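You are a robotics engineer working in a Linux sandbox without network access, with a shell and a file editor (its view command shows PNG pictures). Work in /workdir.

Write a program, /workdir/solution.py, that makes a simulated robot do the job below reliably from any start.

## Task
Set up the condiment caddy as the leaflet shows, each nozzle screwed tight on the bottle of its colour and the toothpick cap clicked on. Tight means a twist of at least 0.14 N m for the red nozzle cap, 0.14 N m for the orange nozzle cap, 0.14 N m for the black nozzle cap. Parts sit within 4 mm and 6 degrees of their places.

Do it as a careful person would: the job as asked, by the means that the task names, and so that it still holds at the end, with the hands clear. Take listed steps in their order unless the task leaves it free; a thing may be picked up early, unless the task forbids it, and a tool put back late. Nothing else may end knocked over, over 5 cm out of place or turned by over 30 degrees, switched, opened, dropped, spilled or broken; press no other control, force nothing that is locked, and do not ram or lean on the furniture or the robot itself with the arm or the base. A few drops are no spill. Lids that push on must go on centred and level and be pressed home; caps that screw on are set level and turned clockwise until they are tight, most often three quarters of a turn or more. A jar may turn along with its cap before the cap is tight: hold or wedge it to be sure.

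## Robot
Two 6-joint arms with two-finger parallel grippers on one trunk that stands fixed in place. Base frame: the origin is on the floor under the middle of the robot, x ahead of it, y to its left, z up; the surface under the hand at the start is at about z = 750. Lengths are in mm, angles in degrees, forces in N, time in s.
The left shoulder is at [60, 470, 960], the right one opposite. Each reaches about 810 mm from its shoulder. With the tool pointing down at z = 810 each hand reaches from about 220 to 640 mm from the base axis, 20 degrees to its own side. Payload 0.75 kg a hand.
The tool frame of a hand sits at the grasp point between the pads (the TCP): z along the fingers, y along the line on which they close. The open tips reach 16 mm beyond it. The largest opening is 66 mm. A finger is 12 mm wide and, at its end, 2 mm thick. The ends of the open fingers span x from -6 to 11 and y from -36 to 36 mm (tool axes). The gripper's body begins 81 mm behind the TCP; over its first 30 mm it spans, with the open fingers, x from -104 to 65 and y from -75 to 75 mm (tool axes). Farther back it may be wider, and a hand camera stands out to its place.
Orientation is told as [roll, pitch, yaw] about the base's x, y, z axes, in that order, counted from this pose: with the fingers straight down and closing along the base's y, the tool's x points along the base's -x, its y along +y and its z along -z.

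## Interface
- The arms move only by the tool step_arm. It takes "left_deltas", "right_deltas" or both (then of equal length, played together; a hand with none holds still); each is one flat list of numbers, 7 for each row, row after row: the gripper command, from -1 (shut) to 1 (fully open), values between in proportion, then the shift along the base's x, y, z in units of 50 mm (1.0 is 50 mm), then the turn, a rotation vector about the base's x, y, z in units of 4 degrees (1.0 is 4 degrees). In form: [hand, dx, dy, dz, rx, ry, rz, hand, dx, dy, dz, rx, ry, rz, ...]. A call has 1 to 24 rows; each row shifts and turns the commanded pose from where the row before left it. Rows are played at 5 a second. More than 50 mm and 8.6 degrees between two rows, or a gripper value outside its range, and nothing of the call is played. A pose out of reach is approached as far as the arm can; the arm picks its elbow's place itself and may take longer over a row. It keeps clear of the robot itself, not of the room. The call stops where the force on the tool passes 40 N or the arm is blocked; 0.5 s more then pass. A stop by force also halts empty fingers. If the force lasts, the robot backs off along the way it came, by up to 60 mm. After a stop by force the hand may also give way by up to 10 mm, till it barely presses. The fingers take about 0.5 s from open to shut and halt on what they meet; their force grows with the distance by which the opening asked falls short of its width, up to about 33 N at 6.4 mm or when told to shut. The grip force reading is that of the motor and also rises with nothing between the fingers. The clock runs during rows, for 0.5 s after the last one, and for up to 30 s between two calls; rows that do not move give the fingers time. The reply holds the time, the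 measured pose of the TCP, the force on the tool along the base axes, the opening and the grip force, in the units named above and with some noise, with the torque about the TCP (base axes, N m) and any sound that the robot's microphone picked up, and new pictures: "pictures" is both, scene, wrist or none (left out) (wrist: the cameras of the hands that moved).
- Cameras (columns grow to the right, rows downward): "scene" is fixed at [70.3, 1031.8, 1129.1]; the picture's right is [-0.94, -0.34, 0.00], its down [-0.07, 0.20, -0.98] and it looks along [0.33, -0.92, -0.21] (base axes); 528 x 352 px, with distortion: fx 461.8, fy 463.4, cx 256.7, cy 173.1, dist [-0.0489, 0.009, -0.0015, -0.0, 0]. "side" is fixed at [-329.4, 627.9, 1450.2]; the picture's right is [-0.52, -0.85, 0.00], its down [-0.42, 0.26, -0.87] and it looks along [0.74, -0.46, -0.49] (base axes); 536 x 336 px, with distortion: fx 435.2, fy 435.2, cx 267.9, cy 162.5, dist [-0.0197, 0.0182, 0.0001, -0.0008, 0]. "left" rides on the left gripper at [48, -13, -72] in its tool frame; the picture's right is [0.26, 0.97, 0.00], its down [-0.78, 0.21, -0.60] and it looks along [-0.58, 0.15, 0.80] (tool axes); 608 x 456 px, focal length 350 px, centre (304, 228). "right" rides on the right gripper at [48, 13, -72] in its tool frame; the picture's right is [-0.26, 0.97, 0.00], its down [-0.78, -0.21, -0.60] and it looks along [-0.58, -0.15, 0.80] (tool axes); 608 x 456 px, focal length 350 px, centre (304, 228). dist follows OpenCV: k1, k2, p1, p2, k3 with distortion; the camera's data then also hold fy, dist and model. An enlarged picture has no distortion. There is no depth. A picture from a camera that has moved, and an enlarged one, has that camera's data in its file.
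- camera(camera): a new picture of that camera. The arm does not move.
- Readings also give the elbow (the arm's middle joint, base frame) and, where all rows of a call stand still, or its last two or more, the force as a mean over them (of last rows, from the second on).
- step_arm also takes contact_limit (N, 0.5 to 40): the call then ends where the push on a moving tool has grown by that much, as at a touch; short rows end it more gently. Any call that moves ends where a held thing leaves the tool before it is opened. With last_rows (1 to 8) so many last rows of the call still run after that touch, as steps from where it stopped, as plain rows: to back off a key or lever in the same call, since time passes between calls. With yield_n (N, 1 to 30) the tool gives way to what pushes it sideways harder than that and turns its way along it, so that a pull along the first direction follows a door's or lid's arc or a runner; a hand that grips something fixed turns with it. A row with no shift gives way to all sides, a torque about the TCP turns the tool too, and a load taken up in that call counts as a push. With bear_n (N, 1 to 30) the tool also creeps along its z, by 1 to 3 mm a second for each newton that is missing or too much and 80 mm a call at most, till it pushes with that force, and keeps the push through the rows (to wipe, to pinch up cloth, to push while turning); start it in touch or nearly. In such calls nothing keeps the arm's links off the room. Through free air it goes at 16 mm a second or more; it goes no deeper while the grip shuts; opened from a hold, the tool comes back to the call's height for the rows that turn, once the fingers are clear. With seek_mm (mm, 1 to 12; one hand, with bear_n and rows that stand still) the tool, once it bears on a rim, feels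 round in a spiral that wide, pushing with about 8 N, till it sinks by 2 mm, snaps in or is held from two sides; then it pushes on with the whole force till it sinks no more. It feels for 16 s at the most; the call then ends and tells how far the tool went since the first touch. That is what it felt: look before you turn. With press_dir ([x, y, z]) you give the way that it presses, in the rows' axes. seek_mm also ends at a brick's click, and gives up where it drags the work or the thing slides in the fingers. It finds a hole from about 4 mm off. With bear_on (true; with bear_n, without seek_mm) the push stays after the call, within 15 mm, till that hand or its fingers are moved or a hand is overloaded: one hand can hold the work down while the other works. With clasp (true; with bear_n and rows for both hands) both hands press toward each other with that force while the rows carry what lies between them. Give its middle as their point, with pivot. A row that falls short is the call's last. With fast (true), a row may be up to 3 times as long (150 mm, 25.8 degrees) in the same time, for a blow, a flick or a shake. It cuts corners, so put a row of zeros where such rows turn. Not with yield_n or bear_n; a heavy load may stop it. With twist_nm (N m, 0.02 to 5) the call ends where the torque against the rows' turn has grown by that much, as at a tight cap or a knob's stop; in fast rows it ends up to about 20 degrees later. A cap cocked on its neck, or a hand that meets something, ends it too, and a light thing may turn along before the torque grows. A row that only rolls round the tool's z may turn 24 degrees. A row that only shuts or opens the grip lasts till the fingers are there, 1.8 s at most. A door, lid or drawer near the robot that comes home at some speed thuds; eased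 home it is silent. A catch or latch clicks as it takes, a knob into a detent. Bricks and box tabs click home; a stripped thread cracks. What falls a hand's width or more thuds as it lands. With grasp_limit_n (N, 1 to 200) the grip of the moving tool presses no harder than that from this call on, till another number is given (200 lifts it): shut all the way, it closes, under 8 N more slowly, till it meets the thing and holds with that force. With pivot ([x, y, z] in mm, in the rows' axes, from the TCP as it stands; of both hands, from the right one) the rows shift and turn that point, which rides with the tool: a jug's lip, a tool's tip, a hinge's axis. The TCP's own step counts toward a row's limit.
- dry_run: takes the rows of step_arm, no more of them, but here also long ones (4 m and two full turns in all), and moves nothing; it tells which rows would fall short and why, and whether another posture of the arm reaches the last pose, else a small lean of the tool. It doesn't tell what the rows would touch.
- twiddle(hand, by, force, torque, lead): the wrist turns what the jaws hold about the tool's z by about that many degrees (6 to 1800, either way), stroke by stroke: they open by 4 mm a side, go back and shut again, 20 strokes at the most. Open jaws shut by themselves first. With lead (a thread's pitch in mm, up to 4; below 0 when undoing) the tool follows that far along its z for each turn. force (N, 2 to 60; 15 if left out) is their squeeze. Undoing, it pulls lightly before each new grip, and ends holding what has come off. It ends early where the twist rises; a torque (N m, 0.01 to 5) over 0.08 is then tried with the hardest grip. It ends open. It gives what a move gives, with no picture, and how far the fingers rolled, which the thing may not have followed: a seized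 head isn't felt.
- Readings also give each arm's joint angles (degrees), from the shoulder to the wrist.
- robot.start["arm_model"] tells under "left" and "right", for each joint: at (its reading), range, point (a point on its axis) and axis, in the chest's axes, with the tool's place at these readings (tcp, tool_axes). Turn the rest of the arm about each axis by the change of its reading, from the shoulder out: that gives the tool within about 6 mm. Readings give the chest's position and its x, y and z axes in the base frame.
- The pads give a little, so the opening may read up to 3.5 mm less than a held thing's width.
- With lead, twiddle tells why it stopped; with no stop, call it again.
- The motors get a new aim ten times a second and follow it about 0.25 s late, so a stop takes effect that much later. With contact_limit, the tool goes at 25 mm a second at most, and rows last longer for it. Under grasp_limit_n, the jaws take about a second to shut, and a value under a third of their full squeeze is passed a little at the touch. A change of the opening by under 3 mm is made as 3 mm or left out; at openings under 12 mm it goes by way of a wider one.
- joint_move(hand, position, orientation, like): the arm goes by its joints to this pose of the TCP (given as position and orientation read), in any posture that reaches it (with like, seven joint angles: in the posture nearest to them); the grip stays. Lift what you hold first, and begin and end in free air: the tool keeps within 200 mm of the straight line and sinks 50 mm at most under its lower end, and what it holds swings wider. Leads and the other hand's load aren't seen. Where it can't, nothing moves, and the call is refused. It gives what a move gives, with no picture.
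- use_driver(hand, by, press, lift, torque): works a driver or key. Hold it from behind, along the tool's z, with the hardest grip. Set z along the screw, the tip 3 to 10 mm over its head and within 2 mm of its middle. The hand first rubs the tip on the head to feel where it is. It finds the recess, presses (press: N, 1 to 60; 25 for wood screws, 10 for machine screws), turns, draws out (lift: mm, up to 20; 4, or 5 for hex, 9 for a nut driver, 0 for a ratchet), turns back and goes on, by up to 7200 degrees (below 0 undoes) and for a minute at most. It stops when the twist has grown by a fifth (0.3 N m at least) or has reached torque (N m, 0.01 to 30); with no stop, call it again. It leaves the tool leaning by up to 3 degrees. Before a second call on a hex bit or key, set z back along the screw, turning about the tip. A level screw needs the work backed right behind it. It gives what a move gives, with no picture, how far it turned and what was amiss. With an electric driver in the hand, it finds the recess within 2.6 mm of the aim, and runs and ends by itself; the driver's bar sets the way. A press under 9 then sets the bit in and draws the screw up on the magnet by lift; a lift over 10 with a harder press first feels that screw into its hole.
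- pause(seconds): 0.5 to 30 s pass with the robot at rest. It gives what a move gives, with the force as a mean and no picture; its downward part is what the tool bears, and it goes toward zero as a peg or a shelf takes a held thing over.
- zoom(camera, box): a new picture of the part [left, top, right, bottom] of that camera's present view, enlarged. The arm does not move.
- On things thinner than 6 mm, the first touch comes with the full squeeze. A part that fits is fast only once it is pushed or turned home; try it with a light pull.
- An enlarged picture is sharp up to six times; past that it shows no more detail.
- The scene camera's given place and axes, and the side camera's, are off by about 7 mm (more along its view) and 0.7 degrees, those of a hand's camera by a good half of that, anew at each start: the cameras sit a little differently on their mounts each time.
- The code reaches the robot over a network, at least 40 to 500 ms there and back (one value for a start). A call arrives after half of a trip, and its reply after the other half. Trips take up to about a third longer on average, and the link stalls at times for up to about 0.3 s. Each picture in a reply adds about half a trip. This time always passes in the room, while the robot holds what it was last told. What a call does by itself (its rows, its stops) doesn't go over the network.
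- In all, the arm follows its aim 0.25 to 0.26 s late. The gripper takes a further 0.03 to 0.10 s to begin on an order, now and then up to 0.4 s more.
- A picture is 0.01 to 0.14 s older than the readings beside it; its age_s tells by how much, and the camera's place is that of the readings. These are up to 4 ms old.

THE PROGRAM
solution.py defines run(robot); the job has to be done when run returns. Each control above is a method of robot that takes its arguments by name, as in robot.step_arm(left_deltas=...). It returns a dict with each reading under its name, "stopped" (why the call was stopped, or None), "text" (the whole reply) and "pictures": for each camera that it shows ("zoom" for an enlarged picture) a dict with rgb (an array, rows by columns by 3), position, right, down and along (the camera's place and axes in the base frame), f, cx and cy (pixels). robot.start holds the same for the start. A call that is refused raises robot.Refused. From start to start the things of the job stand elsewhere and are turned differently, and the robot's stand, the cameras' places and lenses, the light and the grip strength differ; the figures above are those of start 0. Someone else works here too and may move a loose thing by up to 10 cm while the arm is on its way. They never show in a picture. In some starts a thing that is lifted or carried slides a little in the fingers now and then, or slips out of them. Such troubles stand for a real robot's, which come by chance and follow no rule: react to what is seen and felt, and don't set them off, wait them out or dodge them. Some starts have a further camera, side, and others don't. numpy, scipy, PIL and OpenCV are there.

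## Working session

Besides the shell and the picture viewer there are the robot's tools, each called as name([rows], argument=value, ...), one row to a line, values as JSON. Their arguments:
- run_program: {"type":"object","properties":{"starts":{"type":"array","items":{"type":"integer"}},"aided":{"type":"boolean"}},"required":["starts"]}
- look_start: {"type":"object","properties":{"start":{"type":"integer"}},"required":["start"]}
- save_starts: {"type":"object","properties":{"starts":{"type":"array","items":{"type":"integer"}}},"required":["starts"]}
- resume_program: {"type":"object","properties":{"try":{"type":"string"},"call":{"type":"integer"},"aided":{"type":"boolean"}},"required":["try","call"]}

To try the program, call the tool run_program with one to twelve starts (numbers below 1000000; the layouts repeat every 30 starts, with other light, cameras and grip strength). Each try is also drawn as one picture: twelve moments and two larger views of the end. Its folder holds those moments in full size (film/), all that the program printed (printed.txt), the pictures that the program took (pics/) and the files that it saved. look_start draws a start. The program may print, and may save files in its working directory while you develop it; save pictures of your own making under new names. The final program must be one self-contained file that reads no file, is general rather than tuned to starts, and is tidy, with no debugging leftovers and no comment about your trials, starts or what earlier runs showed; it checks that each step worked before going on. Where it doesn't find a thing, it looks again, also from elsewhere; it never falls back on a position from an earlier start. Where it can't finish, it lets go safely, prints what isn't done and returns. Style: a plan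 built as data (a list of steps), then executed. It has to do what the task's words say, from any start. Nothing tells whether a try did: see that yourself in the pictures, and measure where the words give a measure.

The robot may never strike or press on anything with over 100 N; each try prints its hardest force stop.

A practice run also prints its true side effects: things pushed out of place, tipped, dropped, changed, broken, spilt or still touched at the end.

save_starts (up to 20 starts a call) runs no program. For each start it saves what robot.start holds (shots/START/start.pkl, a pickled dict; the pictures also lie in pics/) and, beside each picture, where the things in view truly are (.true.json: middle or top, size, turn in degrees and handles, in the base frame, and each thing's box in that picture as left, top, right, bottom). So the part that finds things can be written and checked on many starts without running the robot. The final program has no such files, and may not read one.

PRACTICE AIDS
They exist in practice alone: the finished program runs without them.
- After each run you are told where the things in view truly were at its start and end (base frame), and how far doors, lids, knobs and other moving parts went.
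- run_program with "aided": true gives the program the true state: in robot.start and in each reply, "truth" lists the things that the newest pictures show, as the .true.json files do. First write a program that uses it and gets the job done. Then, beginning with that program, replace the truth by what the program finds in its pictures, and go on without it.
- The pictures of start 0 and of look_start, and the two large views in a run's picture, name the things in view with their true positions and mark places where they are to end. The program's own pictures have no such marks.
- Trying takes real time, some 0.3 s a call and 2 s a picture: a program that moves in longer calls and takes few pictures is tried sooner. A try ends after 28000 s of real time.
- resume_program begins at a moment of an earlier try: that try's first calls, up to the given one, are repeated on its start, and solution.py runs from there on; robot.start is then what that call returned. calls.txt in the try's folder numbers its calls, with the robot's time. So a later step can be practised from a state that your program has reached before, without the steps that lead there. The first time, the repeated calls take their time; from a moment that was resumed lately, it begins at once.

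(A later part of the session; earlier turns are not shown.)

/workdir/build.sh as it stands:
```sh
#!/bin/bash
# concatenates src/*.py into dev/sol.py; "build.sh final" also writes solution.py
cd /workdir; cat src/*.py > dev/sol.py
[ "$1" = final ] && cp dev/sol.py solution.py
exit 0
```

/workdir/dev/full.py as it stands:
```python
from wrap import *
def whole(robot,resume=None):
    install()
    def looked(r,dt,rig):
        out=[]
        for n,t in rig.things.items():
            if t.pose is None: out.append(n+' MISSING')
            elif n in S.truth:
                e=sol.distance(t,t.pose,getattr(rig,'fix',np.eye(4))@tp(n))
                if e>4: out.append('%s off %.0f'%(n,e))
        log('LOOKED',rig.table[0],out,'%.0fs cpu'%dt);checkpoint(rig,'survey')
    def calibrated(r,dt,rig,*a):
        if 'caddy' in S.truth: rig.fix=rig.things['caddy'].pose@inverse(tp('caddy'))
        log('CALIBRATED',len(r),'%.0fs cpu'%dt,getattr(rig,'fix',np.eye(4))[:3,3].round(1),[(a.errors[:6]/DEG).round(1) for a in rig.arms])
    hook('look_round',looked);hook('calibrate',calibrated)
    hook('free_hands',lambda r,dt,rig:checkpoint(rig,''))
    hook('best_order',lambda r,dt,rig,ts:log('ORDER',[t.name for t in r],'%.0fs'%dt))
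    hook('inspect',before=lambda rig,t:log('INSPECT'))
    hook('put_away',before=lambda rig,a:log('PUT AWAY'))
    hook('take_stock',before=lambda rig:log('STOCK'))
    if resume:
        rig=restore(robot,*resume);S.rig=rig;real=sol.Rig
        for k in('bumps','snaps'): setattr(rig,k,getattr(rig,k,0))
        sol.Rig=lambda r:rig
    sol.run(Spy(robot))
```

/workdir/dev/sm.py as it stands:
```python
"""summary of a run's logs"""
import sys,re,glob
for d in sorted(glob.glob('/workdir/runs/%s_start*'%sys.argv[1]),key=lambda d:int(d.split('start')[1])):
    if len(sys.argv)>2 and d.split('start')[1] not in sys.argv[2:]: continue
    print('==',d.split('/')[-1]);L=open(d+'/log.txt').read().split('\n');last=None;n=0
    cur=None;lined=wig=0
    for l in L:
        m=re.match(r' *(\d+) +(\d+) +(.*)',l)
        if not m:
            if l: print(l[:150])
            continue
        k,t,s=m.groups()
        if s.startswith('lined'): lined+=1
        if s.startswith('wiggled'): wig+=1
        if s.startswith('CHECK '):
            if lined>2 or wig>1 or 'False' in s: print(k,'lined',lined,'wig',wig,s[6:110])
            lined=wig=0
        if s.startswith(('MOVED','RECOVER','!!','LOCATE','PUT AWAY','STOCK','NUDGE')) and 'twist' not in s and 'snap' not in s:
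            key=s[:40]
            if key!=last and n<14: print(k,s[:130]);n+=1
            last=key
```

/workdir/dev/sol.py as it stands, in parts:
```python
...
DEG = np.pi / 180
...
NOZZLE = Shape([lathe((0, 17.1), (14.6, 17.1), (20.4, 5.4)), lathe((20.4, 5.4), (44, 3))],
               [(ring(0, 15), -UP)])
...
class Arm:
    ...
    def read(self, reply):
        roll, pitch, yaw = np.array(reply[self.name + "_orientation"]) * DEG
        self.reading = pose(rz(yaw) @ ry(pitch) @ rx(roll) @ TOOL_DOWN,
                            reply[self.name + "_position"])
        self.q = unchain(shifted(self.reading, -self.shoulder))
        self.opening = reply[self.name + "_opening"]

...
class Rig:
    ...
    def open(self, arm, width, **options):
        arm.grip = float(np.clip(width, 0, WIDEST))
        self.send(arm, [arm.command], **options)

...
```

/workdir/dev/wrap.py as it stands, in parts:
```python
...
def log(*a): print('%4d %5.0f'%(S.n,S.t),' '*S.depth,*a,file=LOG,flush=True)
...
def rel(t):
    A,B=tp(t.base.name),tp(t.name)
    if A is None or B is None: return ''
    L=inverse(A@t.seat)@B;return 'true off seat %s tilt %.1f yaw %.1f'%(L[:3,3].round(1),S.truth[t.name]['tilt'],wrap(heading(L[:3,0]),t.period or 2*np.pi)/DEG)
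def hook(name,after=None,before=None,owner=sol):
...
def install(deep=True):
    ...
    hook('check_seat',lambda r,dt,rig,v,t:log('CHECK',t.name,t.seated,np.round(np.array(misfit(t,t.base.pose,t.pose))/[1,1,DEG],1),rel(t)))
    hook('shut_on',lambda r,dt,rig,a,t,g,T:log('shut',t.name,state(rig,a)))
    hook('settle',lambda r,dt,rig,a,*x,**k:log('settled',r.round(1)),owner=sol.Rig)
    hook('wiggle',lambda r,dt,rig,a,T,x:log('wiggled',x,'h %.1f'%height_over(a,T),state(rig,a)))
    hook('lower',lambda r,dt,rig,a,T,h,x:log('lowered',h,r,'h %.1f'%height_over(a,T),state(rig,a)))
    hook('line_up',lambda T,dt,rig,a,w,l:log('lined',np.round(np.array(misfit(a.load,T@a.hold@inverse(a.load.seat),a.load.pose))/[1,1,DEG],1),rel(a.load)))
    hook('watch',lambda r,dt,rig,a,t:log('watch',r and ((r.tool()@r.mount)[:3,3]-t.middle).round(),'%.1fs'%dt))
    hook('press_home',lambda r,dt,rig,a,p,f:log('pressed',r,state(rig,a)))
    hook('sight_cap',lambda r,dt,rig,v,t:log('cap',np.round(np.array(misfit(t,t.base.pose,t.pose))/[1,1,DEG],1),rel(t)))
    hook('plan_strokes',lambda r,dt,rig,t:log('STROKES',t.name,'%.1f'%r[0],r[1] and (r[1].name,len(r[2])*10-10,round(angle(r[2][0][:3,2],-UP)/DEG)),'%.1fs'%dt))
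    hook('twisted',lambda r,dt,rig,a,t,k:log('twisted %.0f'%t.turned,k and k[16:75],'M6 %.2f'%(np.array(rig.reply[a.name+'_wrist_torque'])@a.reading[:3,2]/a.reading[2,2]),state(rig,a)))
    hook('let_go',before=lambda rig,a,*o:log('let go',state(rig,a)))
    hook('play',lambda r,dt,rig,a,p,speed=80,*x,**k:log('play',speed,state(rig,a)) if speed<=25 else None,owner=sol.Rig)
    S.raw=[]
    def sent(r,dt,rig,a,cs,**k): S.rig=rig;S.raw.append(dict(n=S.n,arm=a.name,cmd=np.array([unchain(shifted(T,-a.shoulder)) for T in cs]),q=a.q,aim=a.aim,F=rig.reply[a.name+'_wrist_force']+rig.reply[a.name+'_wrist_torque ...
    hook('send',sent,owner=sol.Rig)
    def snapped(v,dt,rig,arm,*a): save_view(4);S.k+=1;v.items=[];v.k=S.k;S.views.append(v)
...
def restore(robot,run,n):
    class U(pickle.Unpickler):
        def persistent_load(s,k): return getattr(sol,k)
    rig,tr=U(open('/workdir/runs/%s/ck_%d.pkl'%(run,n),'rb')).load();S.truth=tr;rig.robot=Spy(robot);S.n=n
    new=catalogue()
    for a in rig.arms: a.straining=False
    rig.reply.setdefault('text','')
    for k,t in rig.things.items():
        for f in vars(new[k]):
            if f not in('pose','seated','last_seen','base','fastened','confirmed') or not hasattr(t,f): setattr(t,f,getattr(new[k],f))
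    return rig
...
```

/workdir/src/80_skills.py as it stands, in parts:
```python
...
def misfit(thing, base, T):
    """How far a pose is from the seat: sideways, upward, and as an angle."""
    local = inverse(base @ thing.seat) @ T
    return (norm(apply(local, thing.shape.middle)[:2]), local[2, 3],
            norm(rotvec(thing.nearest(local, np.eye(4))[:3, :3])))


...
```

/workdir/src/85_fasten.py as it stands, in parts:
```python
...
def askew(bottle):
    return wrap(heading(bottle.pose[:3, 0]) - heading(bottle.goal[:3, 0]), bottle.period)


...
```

```bash
cd /workdir/dev; python3 - <<'EOF'
s=open('full.py').read()
s=s.replace("""    hook('take_stock',before=lambda rig:log('STOCK'))
""","""    hook('take_stock',before=lambda rig:log('STOCK'))
    S.troubles=0
    def troubled(rig,e,b):
        S.troubles+=1
        if S.troubles>=limit or S.t>2400: raise RuntimeError('dev abort')
    hook('recover',before=troubled)
    hook('square_up',lambda r,dt,rig,a,b:log('SQUARED %.1f'%(askew(b)/DEG),rel(b)))
""").replace("def whole(robot,resume=None):","def whole(robot,resume=None,limit=6):")
open('full.py','w').write(s)
s=open('wrap.py').read()
s=s.replace("""log('cap',np.round(np.array(misfit(t,t.base.pose,t.pose))/[1,1,DEG],1),rel(t)))""","""log('cap',np.round(np.array(misfit(t,t.base.pose,t.pose))/[1,1,DEG],1),rel(t),t.shape is NOZZLE and 'bottle %.1f true %s'%(askew(t.base)/DEG,rel(t.base)[-5:])))""")
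s=s.replace("if f not in('pose','seated','last_seen','base','fastened','confirmed')","if f not in('pose','seated','last_seen','base','fastened','confirmed','on_base','taken_from','turned')")
open('wrap.py','w').write(s)
s=open('sm.py').read()
s=s.replace("and 'snap' not in s:","and 'snap' not in s and 'torque grew' not in s:")
open('sm.py','w').write(s)
EOF
cd ..; ./build.sh; cd dev; OMP_NUM_THREADS=1 timeout 500 python3 plan_test.py 16 7; tail -2 ../runs/025_start4/printed.txt
```

```text
16 41s oB:L0_3 R30=1 |rB:L20_3 R30=1 |kN:L80=3 @R35/100/2 |oN:L70=3 @R20/120/2 |rN:L70_9 FAIL(to ca) |handle:L30=10 
7 36s oB:L0_3 R20=0 |kB:L30_4 R10=0 |rN:L115_13 L80=3 @R35/80/2 |oN:L90_9 R20=0 @R30/120/2 |kN:L70_4 R10=0 @R10/120/1 |handle:L0>19 |card:L5>14 |chop:R90=7 
760 calls 1469 s sim 2612 s real 167 s cpu
```

```bash
cd /workdir/dev; cat pd.py | head -40; grep "^16 " plan_all.txt
```

```text
from plan_test import *
import os,plan_test,collections
ORDER=['pot','cup','tissue box','lid','red bottle','orange bottle','black bottle','jar','red nozzle','orange nozzle','black nozzle','jar cap','handle','card','chopsticks']
def upto(s,name):
    rig=make(s);th=rig.things
    for n in ORDER[:ORDER.index(name)]:
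        th[n].pose=th[n].goal if 'nozzle' not in n else shifted(th[n].goal,-6*UP)
    return rig
def why(rig,t,T,rise,strain=0):
    obstacles=rig.obstacles(but=[t])
    for arm in rig.arms:
        c=collections.Counter();best=(-99,)
        for g in grasps_of(t,True):
            for P in [turned(P,rot((T[:3,0] if t.topple is None and not lying(t) else UP)*k*DEG),apply(P,g.point)) for P in t.variants(T) for k in {strain,-strain}]:
                W=P@g.tool
                if W[2,2]>=-.1: c['up']+=1;continue
                q=arm.joints(W)
                if q is None:
                    loc=arm.from_foot@W
                    if norm(loc[:3,3]-HAND*loc[:3,2])>LONGEST:c['far']+=1
                    else:
                        q=unchain(loc);c['J%d'%(1+np.argmax((q<JOINT_LOW)|(q>JOINT_HIGH)))]+=1
                    continue
                gaps=obstacles.gaps(*arm.balls(q,g.width+5));f,b=gaps[:FINGERS_END].min(),gaps[FINGERS_END:].min()
                best=max(best,tuple(map(float,(round(min(f,b),1),round(f,1),round(b,1),round(g.tilt/DEG),gaps.argmin()-FINGERS_END))))
                if f<2:c['fing']+=1
                elif b<3:c['body']+=1
                elif best_stance(arm,g,[P],obstacles,rise,TO_LEAVE) is None:c['way']+=1
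                else:c['OK']+=1
        print('  ',arm.name,'%d'%norm((T[:3,3]-arm.shoulder)[:2]),dict(c),best)
if __name__=='__main__':
  name=sys.argv[1]
  for s in map(int,sys.argv[2:]):
    rig=upto(s,name);t=rig.things[name];print(s,name,len(grasps_of(t,True)));why(rig,t,t.pose,lift_of(t),int(os.environ.get('ST',0)));print('  goal');why(rig,t,t.goal,t.depth+30)
16 89s oB:L0_3 R30=1 |rB:L20_3 R30=1 |kN:L80=3 @R35/100/2 |oN:L70=3 @R20/120/2 |rN:L115_13 L110_13 L115_12 L115_12 L115_12 @R0/120/1 |handle:L30=10 
```

run_program(starts=[2,3,7,8,9,10,14,22,26,28,29,17], aided=true)

```text
start 2: the program ran to its end; ended at 1169 s after 650 calls; force stops 0; side effects: none; picture: runs/026_start2/film.png
truly, at the start (base frame, mm): condiment caddy middle [440.0, -143.0, 767.0], turned -90.0 degrees; handle board middle [589.0, 175.0, 813.0], turned -74.0 degrees; table number middle [541.0, 161.0, 793.0], turned -74.0 degrees; chilli sauce bottle middle [568.0, -3.0, 810.0], turned 42.0 degrees; tomato sauce bottle middle [439.0, 296.0, 810.0], turned -113.0 degrees; soy sauce bottle middle [412.0, 51.0, 810.0], turned 121.0 degrees; relish pot middle [537.0, -355.0, 776.0], turned -144.0 degrees; pot lid middle [436.0, -326.0, 763.0], turned -174.0 degrees; chopstick cup middle [618.0, -483.0, 795.0], turned 121.0 degrees; chopstick bundle middle [267.0, -81.0, 763.0], turned -168.0 degrees; toothpick jar middle [350.0, -383.0, 781.0], turned -177.0 degrees; tissue box middle [300.0, -456.0, 781.0], turned -49.0 degrees; red nozzle cap middle [215.0, 316.0, 762.0], turned 167.0 degrees; orange nozzle cap middle [341.0, 85.0, 762.0], turned 18.0 degrees; black nozzle cap middle [291.0, 222.0, 762.0], turned -113.0 degrees; toothpick jar cap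 middle [258.0, -239.0, 757.0], turned 27.0 degrees
truly, at the end (base frame, mm): condiment caddy middle [440.0, -143.0, 767.0], turned -90.0 degrees; handle board middle [441.0, -142.0, 813.0], turned -90.0 degrees; table number middle [440.0, -142.0, 889.0], turned -90.0 degrees; chilli sauce bottle middle [397.0, -44.0, 818.0], turned -1.0 degrees; tomato sauce bottle middle [397.0, -110.0, 818.0], turned -91.0 degrees; soy sauce bottle middle [397.0, -176.0, 818.0], turned 88.0 degrees; relish pot middle [485.0, -51.0, 784.0], turned -115.0 degrees; pot lid middle [486.0, -50.0, 817.0], turned -145.0 degrees; chopstick cup middle [483.0, -126.0, 803.0], turned 153.0 degrees; chopstick bundle middle [482.0, -126.0, 862.0], turned -165.0 degrees; toothpick jar middle [395.0, -241.0, 789.0], turned -163.0 degrees; tissue box middle [484.0, -220.0, 789.0], turned 90.0 degrees; red nozzle cap middle [397.0, -44.0, 888.0], turned -152.0 degrees; orange nozzle cap middle [397.0, -110.0, 888.0], turned -106.0 degrees; black nozzle cap middle [397.0, -176.0, 888.0], turned 178.0 degrees; toothpick jar cap middle [395.0, -241.0, 819.0], turned 57.0 degrees
650 calls 1169 s sim 2310 s real 186 s cpu

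start 3: the program ran to its end; ended at 265 s after 137 calls; force stops 0; side effects: none; picture: runs/026_start3/film.png
truly, at the start (base frame, mm): condiment caddy middle [525.0, -104.0, 767.0], turned 98.0 degrees; handle board middle [677.0, 192.0, 813.0], turned -122.0 degrees; table number middle [635.0, 219.0, 793.0], turned -122.0 degrees; chilli sauce bottle middle [441.0, 143.0, 810.0], turned 65.0 degrees; tomato sauce bottle middle [321.0, 210.0, 810.0], turned -90.0 degrees; soy sauce bottle middle [509.0, 351.0, 810.0], turned 92.0 degrees; relish pot middle [588.0, -314.0, 776.0], turned 32.0 degrees; pot lid middle [364.0, -348.0, 763.0], turned -167.0 degrees; chopstick cup middle [463.0, -298.0, 795.0], turned 133.0 degrees; chopstick bundle middle [368.0, -153.0, 763.0], turned 178.0 degrees; toothpick jar middle [296.0, -231.0, 781.0], turned -31.0 degrees; tissue box middle [451.0, -456.0, 781.0], turned -150.0 degrees; red nozzle cap middle [396.0, 209.0, 762.0], turned -55.0 degrees; orange nozzle cap middle [387.0, -12.0, 762.0], turned 9.0 degrees; black nozzle cap middle [526.0, 140.0, 762.0], turned 139.0 degrees; toothpick jar cap middle [482.0, -372.0, 757.0], turned 152.0 degrees
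truly, at the end (base frame, mm): condiment caddy middle [525.0, -104.0, 767.0], turned 98.0 degrees; handle board middle [677.0, 192.0, 813.0], turned -122.0 degrees; table number middle [635.0, 219.0, 793.0], turned -122.0 degrees; chilli sauce bottle middle [441.0, 143.0, 810.0], turned 65.0 degrees; tomato sauce bottle middle [321.0, 210.0, 810.0], turned -90.0 degrees; soy sauce bottle middle [509.0, 351.0, 810.0], turned 92.0 degrees; relish pot middle [495.0, -203.0, 784.0], turned 41.0 degrees; pot lid middle [402.0, -285.0, 763.0], turned -158.0 degrees; chopstick cup middle [484.0, -127.0, 803.0], turned 158.0 degrees; chopstick bundle middle [368.0, -153.0, 763.0], turned 178.0 degrees; toothpick jar middle [296.0, -231.0, 781.0], turned -31.0 degrees; tissue box middle [472.0, -34.0, 789.0], turned 98.0 degrees; red nozzle cap middle [396.0, 209.0, 762.0], turned -55.0 degrees; orange nozzle cap middle [387.0, -12.0, 762.0], turned 9.0 degrees; black nozzle cap middle [526.0, 140.0, 762.0], turned 139.0 degrees; toothpick jar cap middle [482.0, -372.0, 757.0], turned 152.0 degrees
Trouble: the lid is not where it should be.
 33, in g
    try: r=f(*a,**k)
           ~^^^^^^^^
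  File "/workdir/dev/sol.py", line 1512, in locate
    if views and recognise(rig, views, thing, rests, area):
                 ~~~~~~~~~^^^^^^^^^^^^^^^^^^^^^^^^^^^^^^^^
  File "/workdir/dev/wrap.py", line 33, in g
    try: r=f(*a,**k)
           ~^^^^^^^^
  File "/workdir/dev/sol.py", line 1469, in recognise
    likely += [thing.goal] * (norm(thing.last_seen[:2, 3] - thing.goal[:2, 3]) < 25)
              ~~~~~~~~~~~~~^~~~~~~~~~~~~~~~~~~~~~~~~~~~~~~~~~~~~~~~~~~~~~~~~~~~~~~~~
TypeError: can't multiply sequence by non-int of type 'numpy.bool'

137 calls 265 s sim 885 s real 107 s cpu

start 7: the program ran to its end; ended at 920 s after 530 calls; force stops 4, the hardest at 40 N; side effects: none; picture: runs/026_start7/film.png
truly, at the start (base frame, mm): condiment caddy middle [586.0, -138.0, 767.0], turned -92.0 degrees; handle board middle [708.0, 163.0, 813.0], turned -112.0 degrees; table number middle [662.0, 182.0, 793.0], turned -112.0 degrees; chilli sauce bottle middle [408.0, 312.0, 810.0], turned -67.0 degrees; tomato sauce bottle middle [489.0, 244.0, 810.0], turned 178.0 degrees; soy sauce bottle middle [594.0, 48.0, 810.0], turned 35.0 degrees; relish pot middle [532.0, -335.0, 776.0], turned 99.0 degrees; pot lid middle [419.0, -372.0, 763.0], turned -24.0 degrees; chopstick cup middle [539.0, -473.0, 795.0], turned -122.0 degrees; chopstick bundle middle [433.0, -141.0, 763.0], turned 159.0 degrees; toothpick jar middle [742.0, -373.0, 781.0], turned -118.0 degrees; tissue box middle [400.0, -493.0, 781.0], turned -55.0 degrees; red nozzle cap middle [577.0, 285.0, 762.0], turned -1.0 degrees; orange nozzle cap middle [450.0, 93.0, 762.0], turned -12.0 degrees; black nozzle cap middle [473.0, 177.0, 762.0], turned 95.0 degrees; toothpick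 jar cap middle [756.0, -438.0, 757.0], turned -127.0 degrees
truly, at the end (base frame, mm): condiment caddy middle [586.0, -138.0, 767.0], turned -92.0 degrees; handle board middle [722.0, 158.0, 813.0], turned -106.0 degrees; table number middle [672.0, 176.0, 793.0], turned -106.0 degrees; chilli sauce bottle middle [544.0, -39.0, 818.0], turned -3.0 degrees; tomato sauce bottle middle [543.0, -104.0, 818.0], turned 87.0 degrees; soy sauce bottle middle [439.0, -440.0, 810.0], turned -90.0 degrees; relish pot middle [632.0, -47.0, 784.0], turned -161.0 degrees; pot lid middle [633.0, -47.0, 817.0], turned 153.0 degrees; chopstick cup middle [630.0, -125.0, 803.0], turned -48.0 degrees; chopstick bundle middle [433.0, -141.0, 763.0], turned 159.0 degrees; toothpick jar middle [539.0, -236.0, 789.0], turned -134.0 degrees; tissue box middle [628.0, -218.0, 789.0], turned 88.0 degrees; red nozzle cap middle [544.0, -39.0, 888.0], turned -89.0 degrees; orange nozzle cap middle [543.0, -104.0, 888.0], turned -167.0 degrees; black nozzle cap middle [476.0, 177.0, 762.0], turned 69.0 degrees; toothpick jar cap middle [539.0, -236.0, 819.0], turned -142.0 degrees
Trouble: the right arm was stopped: stopped in row 4 (right hand): the force on the tool passed its limit at 40 N (the readings are from after the stop); the commanded pose is now the measured one.
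Trouble: the right arm was stopped: stopped in row 4 (right hand): the force on the tool passed its limit at 40 N (the readings are from after the stop); the commanded pose is now the measured one.
Trouble: the right arm was stopped: stopped in row 5 (right hand): the force on the tool passed its limit at 40 N (the readings are from after the stop); the commanded pose is now the measured one.
Trouble: the handle is not where it should be.
 33, in g
    try: r=f(*a,**k)
           ~^^^^^^^^
  File "/workdir/dev/sol.py", line 1512, in locate
    if views and recognise(rig, views, thing, rests, area):
                 ~~~~~~~~~^^^^^^^^^^^^^^^^^^^^^^^^^^^^^^^^
  File "/workdir/dev/wrap.py", line 33, in g
    try: r=f(*a,**k)
           ~^^^^^^^^
  File "/workdir/dev/sol.py", line 1469, in recognise
    likely += [thing.goal] * (norm(thing.last_seen[:2, 3] - thing.goal[:2, 3]) < 25)
              ~~~~~~~~~~~~~^~~~~~~~~~~~~~~~~~~~~~~~~~~~~~~~~~~~~~~~~~~~~~~~~~~~~~~~~
TypeError: can't multiply sequence by non-int of type 'numpy.bool'

530 calls 920 s sim 2054 s real 173 s cpu

start 8: the program ran to its end; ended at 202 s after 79 calls; force stops 0; side effects: none; picture: runs/026_start8/film.png
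truly, at the start (base frame, mm): condiment caddy middle [429.0, -99.0, 767.0], turned -93.0 degrees; handle board middle [515.0, 234.0, 813.0], turned -112.0 degrees; table number middle [469.0, 252.0, 793.0], turned -112.0 degrees; chilli sauce bottle middle [650.0, 124.0, 810.0], turned 47.0 degrees; tomato sauce bottle middle [334.0, 249.0, 810.0], turned -59.0 degrees; soy sauce bottle middle [250.0, 221.0, 810.0], turned -96.0 degrees; relish pot middle [455.0, -349.0, 776.0], turned -101.0 degrees; pot lid middle [351.0, -328.0, 763.0], turned -5.0 degrees; chopstick cup middle [259.0, -306.0, 795.0], turned -31.0 degrees; chopstick bundle middle [275.0, -126.0, 763.0], turned -173.0 degrees; toothpick jar middle [231.0, -436.0, 781.0], turned -46.0 degrees; tissue box middle [559.0, -446.0, 781.0], turned -101.0 degrees; red nozzle cap middle [326.0, 323.0, 762.0], turned -93.0 degrees; orange nozzle cap middle [364.0, 172.0, 762.0], turned 169.0 degrees; black nozzle cap middle [479.0, 92.0, 762.0], turned -169.0 degrees; toothpick jar cap middle [560.0, -228.0, 757.0], turned -133.0 degrees
truly, at the end (base frame, mm): condiment caddy middle [429.0, -99.0, 767.0], turned -93.0 degrees; handle board middle [515.0, 234.0, 813.0], turned -112.0 degrees; table number middle [469.0, 252.0, 793.0], turned -112.0 degrees; chilli sauce bottle middle [650.0, 124.0, 810.0], turned 47.0 degrees; tomato sauce bottle middle [334.0, 249.0, 810.0], turned -59.0 degrees; soy sauce bottle middle [250.0, 221.0, 810.0], turned -96.0 degrees; relish pot middle [384.0, -399.0, 776.0], turned -97.0 degrees; pot lid middle [351.0, -328.0, 763.0], turned -5.0 degrees; chopstick cup middle [259.0, -306.0, 795.0], turned -31.0 degrees; chopstick bundle middle [275.0, -126.0,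 763.0], turned -173.0 degrees; toothpick jar middle [231.0, -436.0, 781.0], turned -46.0 degrees; tissue box middle [559.0, -446.0, 781.0], turned -101.0 degrees; red nozzle cap middle [326.0, 323.0, 762.0], turned -93.0 degrees; orange nozzle cap middle [364.0, 172.0, 762.0], turned 169.0 degrees; black nozzle cap middle [479.0, 92.0, 762.0], turned -169.0 degrees; toothpick jar cap middle [560.0, -228.0, 757.0], turned -133.0 degrees
Trouble: the pot is not where it should be.
 33, in g
    try: r=f(*a,**k)
           ~^^^^^^^^
  File "/workdir/dev/sol.py", line 1512, in locate
    if views and recognise(rig, views, thing, rests, area):
                 ~~~~~~~~~^^^^^^^^^^^^^^^^^^^^^^^^^^^^^^^^
  File "/workdir/dev/wrap.py", line 33, in g
    try: r=f(*a,**k)
           ~^^^^^^^^
  File "/workdir/dev/sol.py", line 1469, in recognise
    likely += [thing.goal] * (norm(thing.last_seen[:2, 3] - thing.goal[:2, 3]) < 25)
              ~~~~~~~~~~~~~^~~~~~~~~~~~~~~~~~~~~~~~~~~~~~~~~~~~~~~~~~~~~~~~~~~~~~~~~
TypeError: can't multiply sequence by non-int of type 'numpy.bool'

79 calls 202 s sim 713 s real 87 s cpu

start 9: the program ran to its end; ended at 356 s after 160 calls; force stops 0; side effects: none; picture: runs/026_start9/film.png
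truly, at the start (base frame, mm): condiment caddy middle [538.0, -39.0, 767.0], turned 83.0 degrees; handle board middle [635.0, 273.0, 813.0], turned -102.0 degrees; table number middle [586.0, 283.0, 793.0], turned -102.0 degrees; chilli sauce bottle middle [340.0, 395.0, 810.0], turned 99.0 degrees; tomato sauce bottle middle [398.0, 308.0, 810.0], turned -36.0 degrees; soy sauce bottle middle [396.0, 3.0, 810.0], turned -154.0 degrees; relish pot middle [524.0, -252.0, 776.0], turned -76.0 degrees; pot lid middle [582.0, -346.0, 763.0], turned -97.0 degrees; chopstick cup middle [332.0, -175.0, 795.0], turned 94.0 degrees; chopstick bundle middle [315.0, 26.0, 763.0], turned -178.0 degrees; toothpick jar middle [612.0, -250.0, 781.0], turned 105.0 degrees; tissue box middle [452.0, -326.0, 781.0], turned -162.0 degrees; red nozzle cap middle [376.0, 124.0, 762.0], turned 144.0 degrees; orange nozzle cap middle [341.0, 200.0, 772.0], turned -104.0 degrees; black nozzle cap middle [487.0, 154.0, 762.0], turned -15.0 degrees; toothpick jar cap middle [360.0, -273.0, 757.0], turned 2.0 degrees
truly, at the end (base frame, mm): condiment caddy middle [537.0, -40.0, 767.0], turned 83.0 degrees; handle board middle [635.0, 273.0, 813.0], turned -102.0 degrees; table number middle [586.0, 283.0, 793.0], turned -102.0 degrees; chilli sauce bottle middle [340.0, 395.0, 810.0], turned 99.0 degrees; tomato sauce bottle middle [398.0, 308.0, 810.0], turned -36.0 degrees; soy sauce bottle middle [396.0, 3.0, 810.0], turned -154.0 degrees; relish pot middle [482.0, -126.0, 784.0], turned -67.0 degrees; pot lid middle [582.0, -346.0, 763.0], turned -97.0 degrees; chopstick cup middle [472.0, -66.0, 807.0], turned 109.0 degrees; chopstick bundle middle [315.0, 26.0, 763.0], turned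 -178.0 degrees; toothpick jar middle [612.0, -250.0, 781.0], turned 105.0 degrees; tissue box middle [504.0, 44.0, 789.0], turned 83.0 degrees; red nozzle cap middle [376.0, 124.0, 762.0], turned 144.0 degrees; orange nozzle cap middle [341.0, 200.0, 772.0], turned -104.0 degrees; black nozzle cap middle [487.0, 154.0, 762.0], turned -15.0 degrees; toothpick jar cap middle [360.0, -273.0, 757.0], turned 2.0 degrees
Trouble: the cup is not where it should be.
 33, in g
    try: r=f(*a,**k)
           ~^^^^^^^^
  File "/workdir/dev/sol.py", line 1512, in locate
    if views and recognise(rig, views, thing, rests, area):
                 ~~~~~~~~~^^^^^^^^^^^^^^^^^^^^^^^^^^^^^^^^
  File "/workdir/dev/wrap.py", line 33, in g
    try: r=f(*a,**k)
           ~^^^^^^^^
  File "/workdir/dev/sol.py", line 1469, in recognise
    likely += [thing.goal] * (norm(thing.last_seen[:2, 3] - thing.goal[:2, 3]) < 25)
              ~~~~~~~~~~~~~^~~~~~~~~~~~~~~~~~~~~~~~~~~~~~~~~~~~~~~~~~~~~~~~~~~~~~~~~
TypeError: can't multiply sequence by non-int of type 'numpy.bool'

160 calls 355 s sim 1006 s real 100 s cpu

start 10: the program ran to its end; ended at 1220 s after 707 calls; force stops 1, the hardest at 40 N; side effects: none; picture: runs/026_start10/film.png
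truly, at the start (base frame, mm): condiment caddy middle [545.0, -108.0, 767.0], turned -83.0 degrees; handle board middle [667.0, 143.0, 813.0], turned -90.0 degrees; table number middle [617.0, 144.0, 793.0], turned -90.0 degrees; chilli sauce bottle middle [549.0, 264.0, 810.0], turned -96.0 degrees; tomato sauce bottle middle [467.0, 202.0, 810.0], turned -50.0 degrees; soy sauce bottle middle [709.0, -84.0, 810.0], turned -31.0 degrees; relish pot middle [389.0, -319.0, 776.0], turned 159.0 degrees; pot lid middle [442.0, -438.0, 763.0], turned 114.0 degrees; chopstick cup middle [577.0, -389.0, 795.0], turned 50.0 degrees; chopstick bundle middle [396.0, -147.0, 763.0], turned 172.0 degrees; toothpick jar middle [644.0, -413.0, 781.0], turned -6.0 degrees; tissue box middle [345.0, -431.0, 781.0], turned -144.0 degrees; red nozzle cap middle [383.0, 218.0, 762.0], turned -104.0 degrees; orange nozzle cap middle [332.0, -135.0, 762.0], turned -24.0 degrees; black nozzle cap middle [438.0, 114.0, 762.0], turned -143.0 degrees; toothpick jar cap middle [575.0, -520.0, 757.0], turned 32.0 degrees
truly, at the end (base frame, mm): condiment caddy middle [542.0, -109.0, 767.0], turned -84.0 degrees; handle board middle [543.0, -109.0, 813.0], turned -84.0 degrees; table number middle [543.0, -109.0, 889.0], turned -84.0 degrees; chilli sauce bottle middle [487.0, -16.0, 818.0], turned -85.0 degrees; tomato sauce bottle middle [495.0, -82.0, 818.0], turned -175.0 degrees; soy sauce bottle middle [501.0, -146.0, 818.0], turned 5.0 degrees; relish pot middle [576.0, -14.0, 784.0], turned 30.0 degrees; pot lid middle [576.0, -13.0, 817.0], turned -75.0 degrees; chopstick cup middle [583.0, -88.0, 803.0], turned 44.0 degrees; chopstick bundle middle [583.0, -91.0, 862.0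], turned -157.0 degrees; toothpick jar middle [509.0, -212.0, 789.0], turned 16.0 degrees; tissue box middle [595.0, -180.0, 789.0], turned 96.0 degrees; red nozzle cap middle [487.0, -16.0, 888.0], turned -71.0 degrees; orange nozzle cap middle [495.0, -82.0, 888.0], turned -9.0 degrees; black nozzle cap middle [501.0, -146.0, 888.0], turned 123.0 degrees; toothpick jar cap middle [509.0, -212.0, 819.0], turned 99.0 degrees
Trouble: the right arm was stopped: stopped in row 3 (right hand): the force on the tool passed its limit at 40 N (the readings are from after the stop); the commanded pose is now the measured one.
707 calls 1220 s sim 2421 s real 170 s cpu

start 14: the program ran to its end; ended at 1388 s after 693 calls; force stops 0; side effects: none; picture: runs/026_start14/film.png
truly, at the start (base frame, mm): condiment caddy middle [561.0, -50.0, 767.0], turned 90.0 degrees; handle board middle [684.0, 215.0, 813.0], turned -91.0 degrees; table number middle [634.0, 216.0, 793.0], turned -91.0 degrees; chilli sauce bottle middle [418.0, 100.0, 810.0], turned 88.0 degrees; tomato sauce bottle middle [379.0, 176.0, 810.0], turned 8.0 degrees; soy sauce bottle middle [443.0, 271.0, 810.0], turned 172.0 degrees; relish pot middle [423.0, -132.0, 776.0], turned -103.0 degrees; pot lid middle [379.0, -298.0, 763.0], turned -37.0 degrees; chopstick cup middle [376.0, -205.0, 795.0], turned -94.0 degrees; chopstick bundle middle [302.0, 19.0, 763.0], turned -172.0 degrees; toothpick jar middle [508.0, -268.0, 781.0], turned 97.0 degrees; tissue box middle [561.0, -412.0, 781.0], turned 79.0 degrees; red nozzle cap middle [498.0, 152.0, 762.0], turned 143.0 degrees; orange nozzle cap middle [290.0, 173.0, 762.0], turned -128.0 degrees; black nozzle cap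 middle [424.0, -60.0, 762.0], turned -141.0 degrees; toothpick jar cap middle [306.0, -155.0, 757.0], turned -60.0 degrees
truly, at the end (base frame, mm): condiment caddy middle [561.0, -50.0, 767.0], turned 90.0 degrees; handle board middle [561.0, -50.0, 813.0], turned -90.0 degrees; table number middle [674.0, 215.0, 793.0], turned -92.0 degrees; chilli sauce bottle middle [603.0, -150.0, 818.0], turned 89.0 degrees; tomato sauce bottle middle [604.0, -84.0, 818.0], turned -92.0 degrees; soy sauce bottle middle [605.0, -18.0, 818.0], turned 91.0 degrees; relish pot middle [517.0, -141.0, 784.0], turned -98.0 degrees; pot lid middle [516.0, -141.0, 817.0], turned -20.0 degrees; chopstick cup middle [517.0, -65.0, 803.0], turned -121.0 degrees; chopstick bundle middle [302.0, 19.0, 763.0], turned -172.0 degrees; toothpick jar middle [606.0, 48.0, 789.0], turned 111.0 degrees; tissue box middle [517.0, 27.0, 789.0], turned -90.0 degrees; red nozzle cap middle [603.0, -150.0, 888.0], turned -16.0 degrees; orange nozzle cap middle [604.0, -84.0, 888.0], turned -132.0 degrees; black nozzle cap middle [605.0, -18.0, 888.0], turned -1.0 degrees; toothpick jar cap middle [606.0, 48.0, 819.0], turned -31.0 degrees
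Trouble: the card is not where it should be.
 33, in g
    try: r=f(*a,**k)
           ~^^^^^^^^
  File "/workdir/dev/sol.py", line 1512, in locate
    if views and recognise(rig, views, thing, rests, area):
                 ~~~~~~~~~^^^^^^^^^^^^^^^^^^^^^^^^^^^^^^^^
  File "/workdir/dev/wrap.py", line 33, in g
    try: r=f(*a,**k)
           ~^^^^^^^^
  File "/workdir/dev/sol.py", line 1469, in recognise
    likely += [thing.goal] * (norm(thing.last_seen[:2, 3] - thing.goal[:2, 3]) < 25)
              ~~~~~~~~~~~~~^~~~~~~~~~~~~~~~~~~~~~~~~~~~~~~~~~~~~~~~~~~~~~~~~~~~~~~~~
TypeError: can't multiply sequence by non-int of type 'numpy.bool'

693 calls 1388 s sim 2542 s real 159 s cpu

start 22: the program ran to its end; ended at 1170 s after 652 calls; force stops 0; side effects: none; picture: runs/026_start22/film.png
truly, at the start (base frame, mm): condiment caddy middle [490.0, -93.0, 767.0], turned -90.0 degrees; handle board middle [599.0, 218.0, 813.0], turned -122.0 degrees; table number middle [557.0, 244.0, 793.0], turned -122.0 degrees; chilli sauce bottle middle [300.0, 286.0, 810.0], turned -4.0 degrees; tomato sauce bottle middle [474.0, 92.0, 810.0], turned -111.0 degrees; soy sauce bottle middle [622.0, -9.0, 810.0], turned -58.0 degrees; relish pot middle [538.0, -433.0, 776.0], turned -154.0 degrees; pot lid middle [306.0, -438.0, 763.0], turned 171.0 degrees; chopstick cup middle [439.0, -334.0, 795.0], turned -107.0 degrees; chopstick bundle middle [352.0, 41.0, 763.0], turned 168.0 degrees; toothpick jar middle [555.0, -276.0, 781.0], turned 28.0 degrees; tissue box middle [527.0, -343.0, 781.0], turned -17.0 degrees; red nozzle cap middle [577.0, 362.0, 762.0], turned -151.0 degrees; orange nozzle cap middle [366.0, 385.0, 762.0], turned 31.0 degrees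; black nozzle cap middle [463.0, 212.0, 762.0], turned -96.0 degrees; toothpick jar cap middle [300.0, -180.0, 757.0], turned -141.0 degrees
truly, at the end (base frame, mm): condiment caddy middle [490.0, -93.0, 767.0], turned -90.0 degrees; handle board middle [490.0, -94.0, 813.0], turned 90.0 degrees; table number middle [490.0, -94.0, 889.0], turned 90.0 degrees; chilli sauce bottle middle [447.0, 6.0, 818.0], turned 89.0 degrees; tomato sauce bottle middle [445.0, -61.0, 818.0], turned 179.0 degrees; soy sauce bottle middle [445.0, -125.0, 818.0], turned -91.0 degrees; relish pot middle [533.0, -2.0, 784.0], turned -153.0 degrees; pot lid middle [534.0, -2.0, 817.0], turned -68.0 degrees; chopstick cup middle [534.0, -77.0, 803.0], turned -92.0 degrees; chopstick bundle middle [532.0, -79.0, 862.0], turned 15.0 degrees; toothpick jar middle [445.0, -192.0, 789.0], turned 28.0 degrees; tissue box middle [535.0, -170.0, 789.0], turned 90.0 degrees; red nozzle cap middle [447.0, 6.0, 888.0], turned -101.0 degrees; orange nozzle cap middle [445.0, -61.0, 888.0], turned 2.0 degrees; black nozzle cap middle [445.0, -125.0, 888.0], turned -11.0 degrees; toothpick jar cap middle [445.0, -192.0, 819.0], turned -126.0 degrees
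652 calls 1170 s sim 2379 s real 169 s cpu

start 26: the program ran to its end; ended at 1299 s after 606 calls; force stops 0; side effects: none; picture: runs/026_start26/film.png
truly, at the start (base frame, mm): condiment caddy middle [476.0, -74.0, 767.0], turned -89.0 degrees; handle board middle [606.0, 232.0, 813.0], turned -103.0 degrees; table number middle [557.0, 243.0, 793.0], turned -103.0 degrees; chilli sauce bottle middle [436.0, 188.0, 810.0], turned 177.0 degrees; tomato sauce bottle middle [371.0, 349.0, 810.0], turned -123.0 degrees; soy sauce bottle middle [464.0, 121.0, 810.0], turned -78.0 degrees; relish pot middle [553.0, -427.0, 776.0], turned -134.0 degrees; pot lid middle [511.0, -266.0, 763.0], turned 6.0 degrees; chopstick cup middle [595.0, -330.0, 795.0], turned -4.0 degrees; chopstick bundle middle [318.0, -10.0, 763.0], turned -157.0 degrees; toothpick jar middle [416.0, -252.0, 781.0], turned -82.0 degrees; tissue box middle [340.0, -342.0, 781.0], turned -114.0 degrees; red nozzle cap middle [335.0, 217.0, 762.0], turned 102.0 degrees; orange nozzle cap middle [287.0, 202.0, 762.0], turned 1.0 degrees; black nozzle cap middle [325.0, 124.0, 762.0], turned -72.0 degrees; toothpick jar cap middle [321.0, -248.0, 757.0], turned 116.0 degrees
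truly, at the end (base frame, mm): condiment caddy middle [476.0, -74.0, 767.0], turned -89.0 degrees; handle board middle [476.0, -73.0, 813.0], turned -89.0 degrees; table number middle [474.0, -74.0, 889.0], turned -89.0 degrees; chilli sauce bottle middle [430.0, 25.0, 818.0], turned 90.0 degrees; tomato sauce bottle middle [430.0, -42.0, 818.0], turned 0.0 degrees; soy sauce bottle middle [432.0, -109.0, 818.0], turned -180.0 degrees; relish pot middle [519.0, 19.0, 784.0], turned -129.0 degrees; pot lid middle [519.0, 20.0, 817.0], turned -10.0 degrees; chopstick cup middle [520.0, -58.0, 803.0], turned 27.0 degrees; chopstick bundle middle [521.0, -57.0, 862.0], turned -164.0 degrees; toothpick jar middle [433.0, -174.0, 789.0], turned -67.0 degrees; tissue box middle [521.0, -151.0, 789.0], turned -89.0 degrees; red nozzle cap middle [430.0, 25.0, 888.0], turned -118.0 degrees; orange nozzle cap middle [430.0, -42.0, 888.0], turned -5.0 degrees; black nozzle cap middle [432.0, -109.0, 888.0], turned 93.0 degrees; toothpick jar cap middle [433.0, -174.0, 819.0], turned 132.0 degrees
606 calls 1299 s sim 2498 s real 178 s cpu

start 28: the program ran to its end; ended at 1382 s after 658 calls; force stops 0; side effects: none; picture: runs/026_start28/film.png
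truly, at the start (base frame, mm): condiment caddy middle [408.0, -134.0, 767.0], turned -77.0 degrees; handle board middle [489.0, 199.0, 813.0], turned -95.0 degrees; table number middle [440.0, 203.0, 793.0], turned -95.0 degrees; chilli sauce bottle middle [267.0, 74.0, 810.0], turned 112.0 degrees; tomato sauce bottle middle [571.0, 139.0, 810.0], turned -112.0 degrees; soy sauce bottle middle [399.0, 311.0, 810.0], turned -14.0 degrees; relish pot middle [497.0, -349.0, 776.0], turned 121.0 degrees; pot lid middle [258.0, -352.0, 763.0], turned -139.0 degrees; chopstick cup middle [402.0, -516.0, 795.0], turned -73.0 degrees; chopstick bundle middle [234.0, -93.0, 763.0], turned 177.0 degrees; toothpick jar middle [262.0, -256.0, 781.0], turned 79.0 degrees; tissue box middle [269.0, -485.0, 781.0], turned -23.0 degrees; red nozzle cap middle [346.0, 85.0, 762.0], turned 97.0 degrees; orange nozzle cap middle [326.0, 174.0, 762.0], turned 29.0 degrees; black nozzle cap middle [411.0, 101.0, 762.0], turned 96.0 degrees; toothpick jar cap middle [477.0, -462.0, 757.0], turned -163.0 degrees
truly, at the end (base frame, mm): condiment caddy middle [408.0, -134.0, 767.0], turned -77.0 degrees; handle board middle [408.0, -134.0, 813.0], turned -77.0 degrees; table number middle [407.0, -135.0, 889.0], turned 103.0 degrees; chilli sauce bottle middle [344.0, -47.0, 818.0], turned 102.0 degrees; tomato sauce bottle middle [358.0, -112.0, 818.0], turned -168.0 degrees; soy sauce bottle middle [373.0, -176.0, 818.0], turned 12.0 degrees; relish pot middle [431.0, -35.0, 784.0], turned 162.0 degrees; pot lid middle [431.0, -34.0, 817.0], turned 129.0 degrees; chopstick cup middle [447.0, -109.0, 803.0], turned -33.0 degrees; chopstick bundle middle [447.0, -107.0, 862.0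], turned 178.0 degrees; toothpick jar middle [388.0, -240.0, 789.0], turned 76.0 degrees; tissue box middle [468.0, -200.0, 789.0], turned 103.0 degrees; red nozzle cap middle [344.0, -47.0, 888.0], turned -122.0 degrees; orange nozzle cap middle [358.0, -112.0, 888.0], turned -69.0 degrees; black nozzle cap middle [373.0, -176.0, 888.0], turned 124.0 degrees; toothpick jar cap middle [388.0, -240.0, 819.0], turned -106.0 degrees
 33, in g
    try: r=f(*a,**k)
           ~^^^^^^^^
  File "/workdir/dev/sol.py", line 1512, in locate
    if views and recognise(rig, views, thing, rests, area):
                 ~~~~~~~~~^^^^^^^^^^^^^^^^^^^^^^^^^^^^^^^^
  File "/workdir/dev/wrap.py", line 33, in g
    try: r=f(*a,**k)
           ~^^^^^^^^
  File "/workdir/dev/sol.py", line 1469, in recognise
    likely += [thing.goal] * (norm(thing.last_seen[:2, 3] - thing.goal[:2, 3]) < 25)
              ~~~~~~~~~~~~~^~~~~~~~~~~~~~~~~~~~~~~~~~~~~~~~~~~~~~~~~~~~~~~~~~~~~~~~~
TypeError: can't multiply sequence by non-int of type 'numpy.bool'

658 calls 1382 s sim 2499 s real 200 s cpu

start 29: the program ran to its end; ended at 302 s after 139 calls; force stops 0; side effects: none; picture: runs/026_start29/film.png
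truly, at the start (base frame, mm): condiment caddy middle [428.0, -158.0, 767.0], turned -83.0 degrees; handle board middle [634.0, 96.0, 813.0], turned -89.0 degrees; table number middle [584.0, 96.0, 793.0], turned -89.0 degrees; chilli sauce bottle middle [382.0, 46.0, 810.0], turned -22.0 degrees; tomato sauce bottle middle [310.0, 140.0, 810.0], turned 47.0 degrees; soy sauce bottle middle [613.0, -70.0, 810.0], turned -1.0 degrees; relish pot middle [488.0, -408.0, 776.0], turned -59.0 degrees; pot lid middle [494.0, -551.0, 763.0], turned 138.0 degrees; chopstick cup middle [326.0, -540.0, 795.0], turned -155.0 degrees; chopstick bundle middle [288.0, -199.0, 763.0], turned 173.0 degrees; toothpick jar middle [246.0, -493.0, 781.0], turned -172.0 degrees; tissue box middle [336.0, -370.0, 781.0], turned 79.0 degrees; red nozzle cap middle [282.0, 221.0, 762.0], turned -160.0 degrees; orange nozzle cap middle [241.0, 16.0, 762.0], turned 180.0 degrees; black nozzle cap middle [296.0, -66.0, 762.0], turned -78.0 degrees; toothpick jar cap middle [255.0, -383.0, 757.0], turned 141.0 degrees
truly, at the end (base frame, mm): condiment caddy middle [428.0, -158.0, 767.0], turned -83.0 degrees; handle board middle [634.0, 96.0, 813.0], turned -89.0 degrees; table number middle [584.0, 96.0, 793.0], turned -89.0 degrees; chilli sauce bottle middle [382.0, 46.0, 810.0], turned -22.0 degrees; tomato sauce bottle middle [310.0, 140.0, 810.0], turned 47.0 degrees; soy sauce bottle middle [613.0, -70.0, 810.0], turned -1.0 degrees; relish pot middle [460.0, -62.0, 784.0], turned -22.0 degrees; pot lid middle [526.0, -627.0, 763.0], turned 128.0 degrees; chopstick cup middle [470.0, -138.0, 803.0], turned -102.0 degrees; chopstick bundle middle [288.0, -199.0, 763.0], turned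 173.0 degrees; toothpick jar middle [246.0, -493.0, 781.0], turned -172.0 degrees; tissue box middle [482.0, -230.0, 789.0], turned 97.0 degrees; red nozzle cap middle [282.0, 221.0, 762.0], turned -160.0 degrees; orange nozzle cap middle [241.0, 16.0, 762.0], turned 180.0 degrees; black nozzle cap middle [296.0, -66.0, 762.0], turned -78.0 degrees; toothpick jar cap middle [255.0, -383.0, 757.0], turned 141.0 degrees
Trouble: the lid is not where it should be.
 33, in g
    try: r=f(*a,**k)
           ~^^^^^^^^
  File "/workdir/dev/sol.py", line 1512, in locate
    if views and recognise(rig, views, thing, rests, area):
                 ~~~~~~~~~^^^^^^^^^^^^^^^^^^^^^^^^^^^^^^^^
  File "/workdir/dev/wrap.py", line 33, in g
    try: r=f(*a,**k)
           ~^^^^^^^^
  File "/workdir/dev/sol.py", line 1469, in recognise
    likely += [thing.goal] * (norm(thing.last_seen[:2, 3] - thing.goal[:2, 3]) < 25)
              ~~~~~~~~~~~~~^~~~~~~~~~~~~~~~~~~~~~~~~~~~~~~~~~~~~~~~~~~~~~~~~~~~~~~~~
TypeError: can't multiply sequence by non-int of type 'numpy.bool'

139 calls 301 s sim 933 s real 96 s cpu

start 17: the program ran to its end; ended at 1303 s after 672 calls; force stops 0; side effects: none; picture: runs/026_start17/film.png
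truly, at the start (base frame, mm): condiment caddy middle [487.0, -179.0, 767.0], turned -111.0 degrees; handle board middle [608.0, 199.0, 813.0], turned -80.0 degrees; table number middle [559.0, 190.0, 793.0], turned -80.0 degrees; chilli sauce bottle middle [435.0, 196.0, 810.0], turned 157.0 degrees; tomato sauce bottle middle [362.0, 216.0, 810.0], turned 99.0 degrees; soy sauce bottle middle [461.0, 54.0, 810.0], turned 20.0 degrees; relish pot middle [437.0, -395.0, 776.0], turned 115.0 degrees; pot lid middle [422.0, -512.0, 763.0], turned -96.0 degrees; chopstick cup middle [532.0, -433.0, 795.0], turned -10.0 degrees; chopstick bundle middle [299.0, -149.0, 763.0], turned -174.0 degrees; toothpick jar middle [514.0, -493.0, 781.0], turned 174.0 degrees; tissue box middle [346.0, -435.0, 781.0], turned -33.0 degrees; red nozzle cap middle [283.0, 20.0, 762.0], turned -24.0 degrees; orange nozzle cap middle [312.0, 311.0, 762.0], turned 135.0 degrees; black nozzle cap middle [446.0, 302.0, 762.0], turned 73.0 degrees; toothpick jar cap middle [321.0, -309.0, 757.0], turned 53.0 degrees
truly, at the end (base frame, mm): condiment caddy middle [487.0, -178.0, 767.0], turned -111.0 degrees; handle board middle [486.0, -179.0, 813.0], turned -111.0 degrees; table number middle [487.0, -178.0, 889.0], turned -111.0 degrees; chilli sauce bottle middle [479.0, -71.0, 818.0], turned -109.0 degrees; tomato sauce bottle middle [456.0, -133.0, 818.0], turned 68.0 degrees; soy sauce bottle middle [434.0, -194.0, 818.0], turned 69.0 degrees; relish pot middle [559.0, -107.0, 784.0], turned -160.0 degrees; pot lid middle [559.0, -108.0, 817.0], turned 3.0 degrees; chopstick cup middle [533.0, -180.0, 803.0], turned 29.0 degrees; chopstick bundle middle [533.0, -180.0, 862.0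], turned -171.0 degrees; toothpick jar middle [411.0, -255.0, 789.0], turned -146.0 degrees; tissue box middle [500.0, -267.0, 789.0], turned 69.0 degrees; red nozzle cap middle [479.0, -71.0, 888.0], turned -25.0 degrees; orange nozzle cap middle [456.0, -133.0, 888.0], turned -59.0 degrees; black nozzle cap middle [434.0, -194.0, 888.0], turned -50.0 degrees; toothpick jar cap middle [411.0, -255.0, 819.0], turned 64.0 degrees
672 calls 1303 s sim 2478 s real 189 s cpu
```

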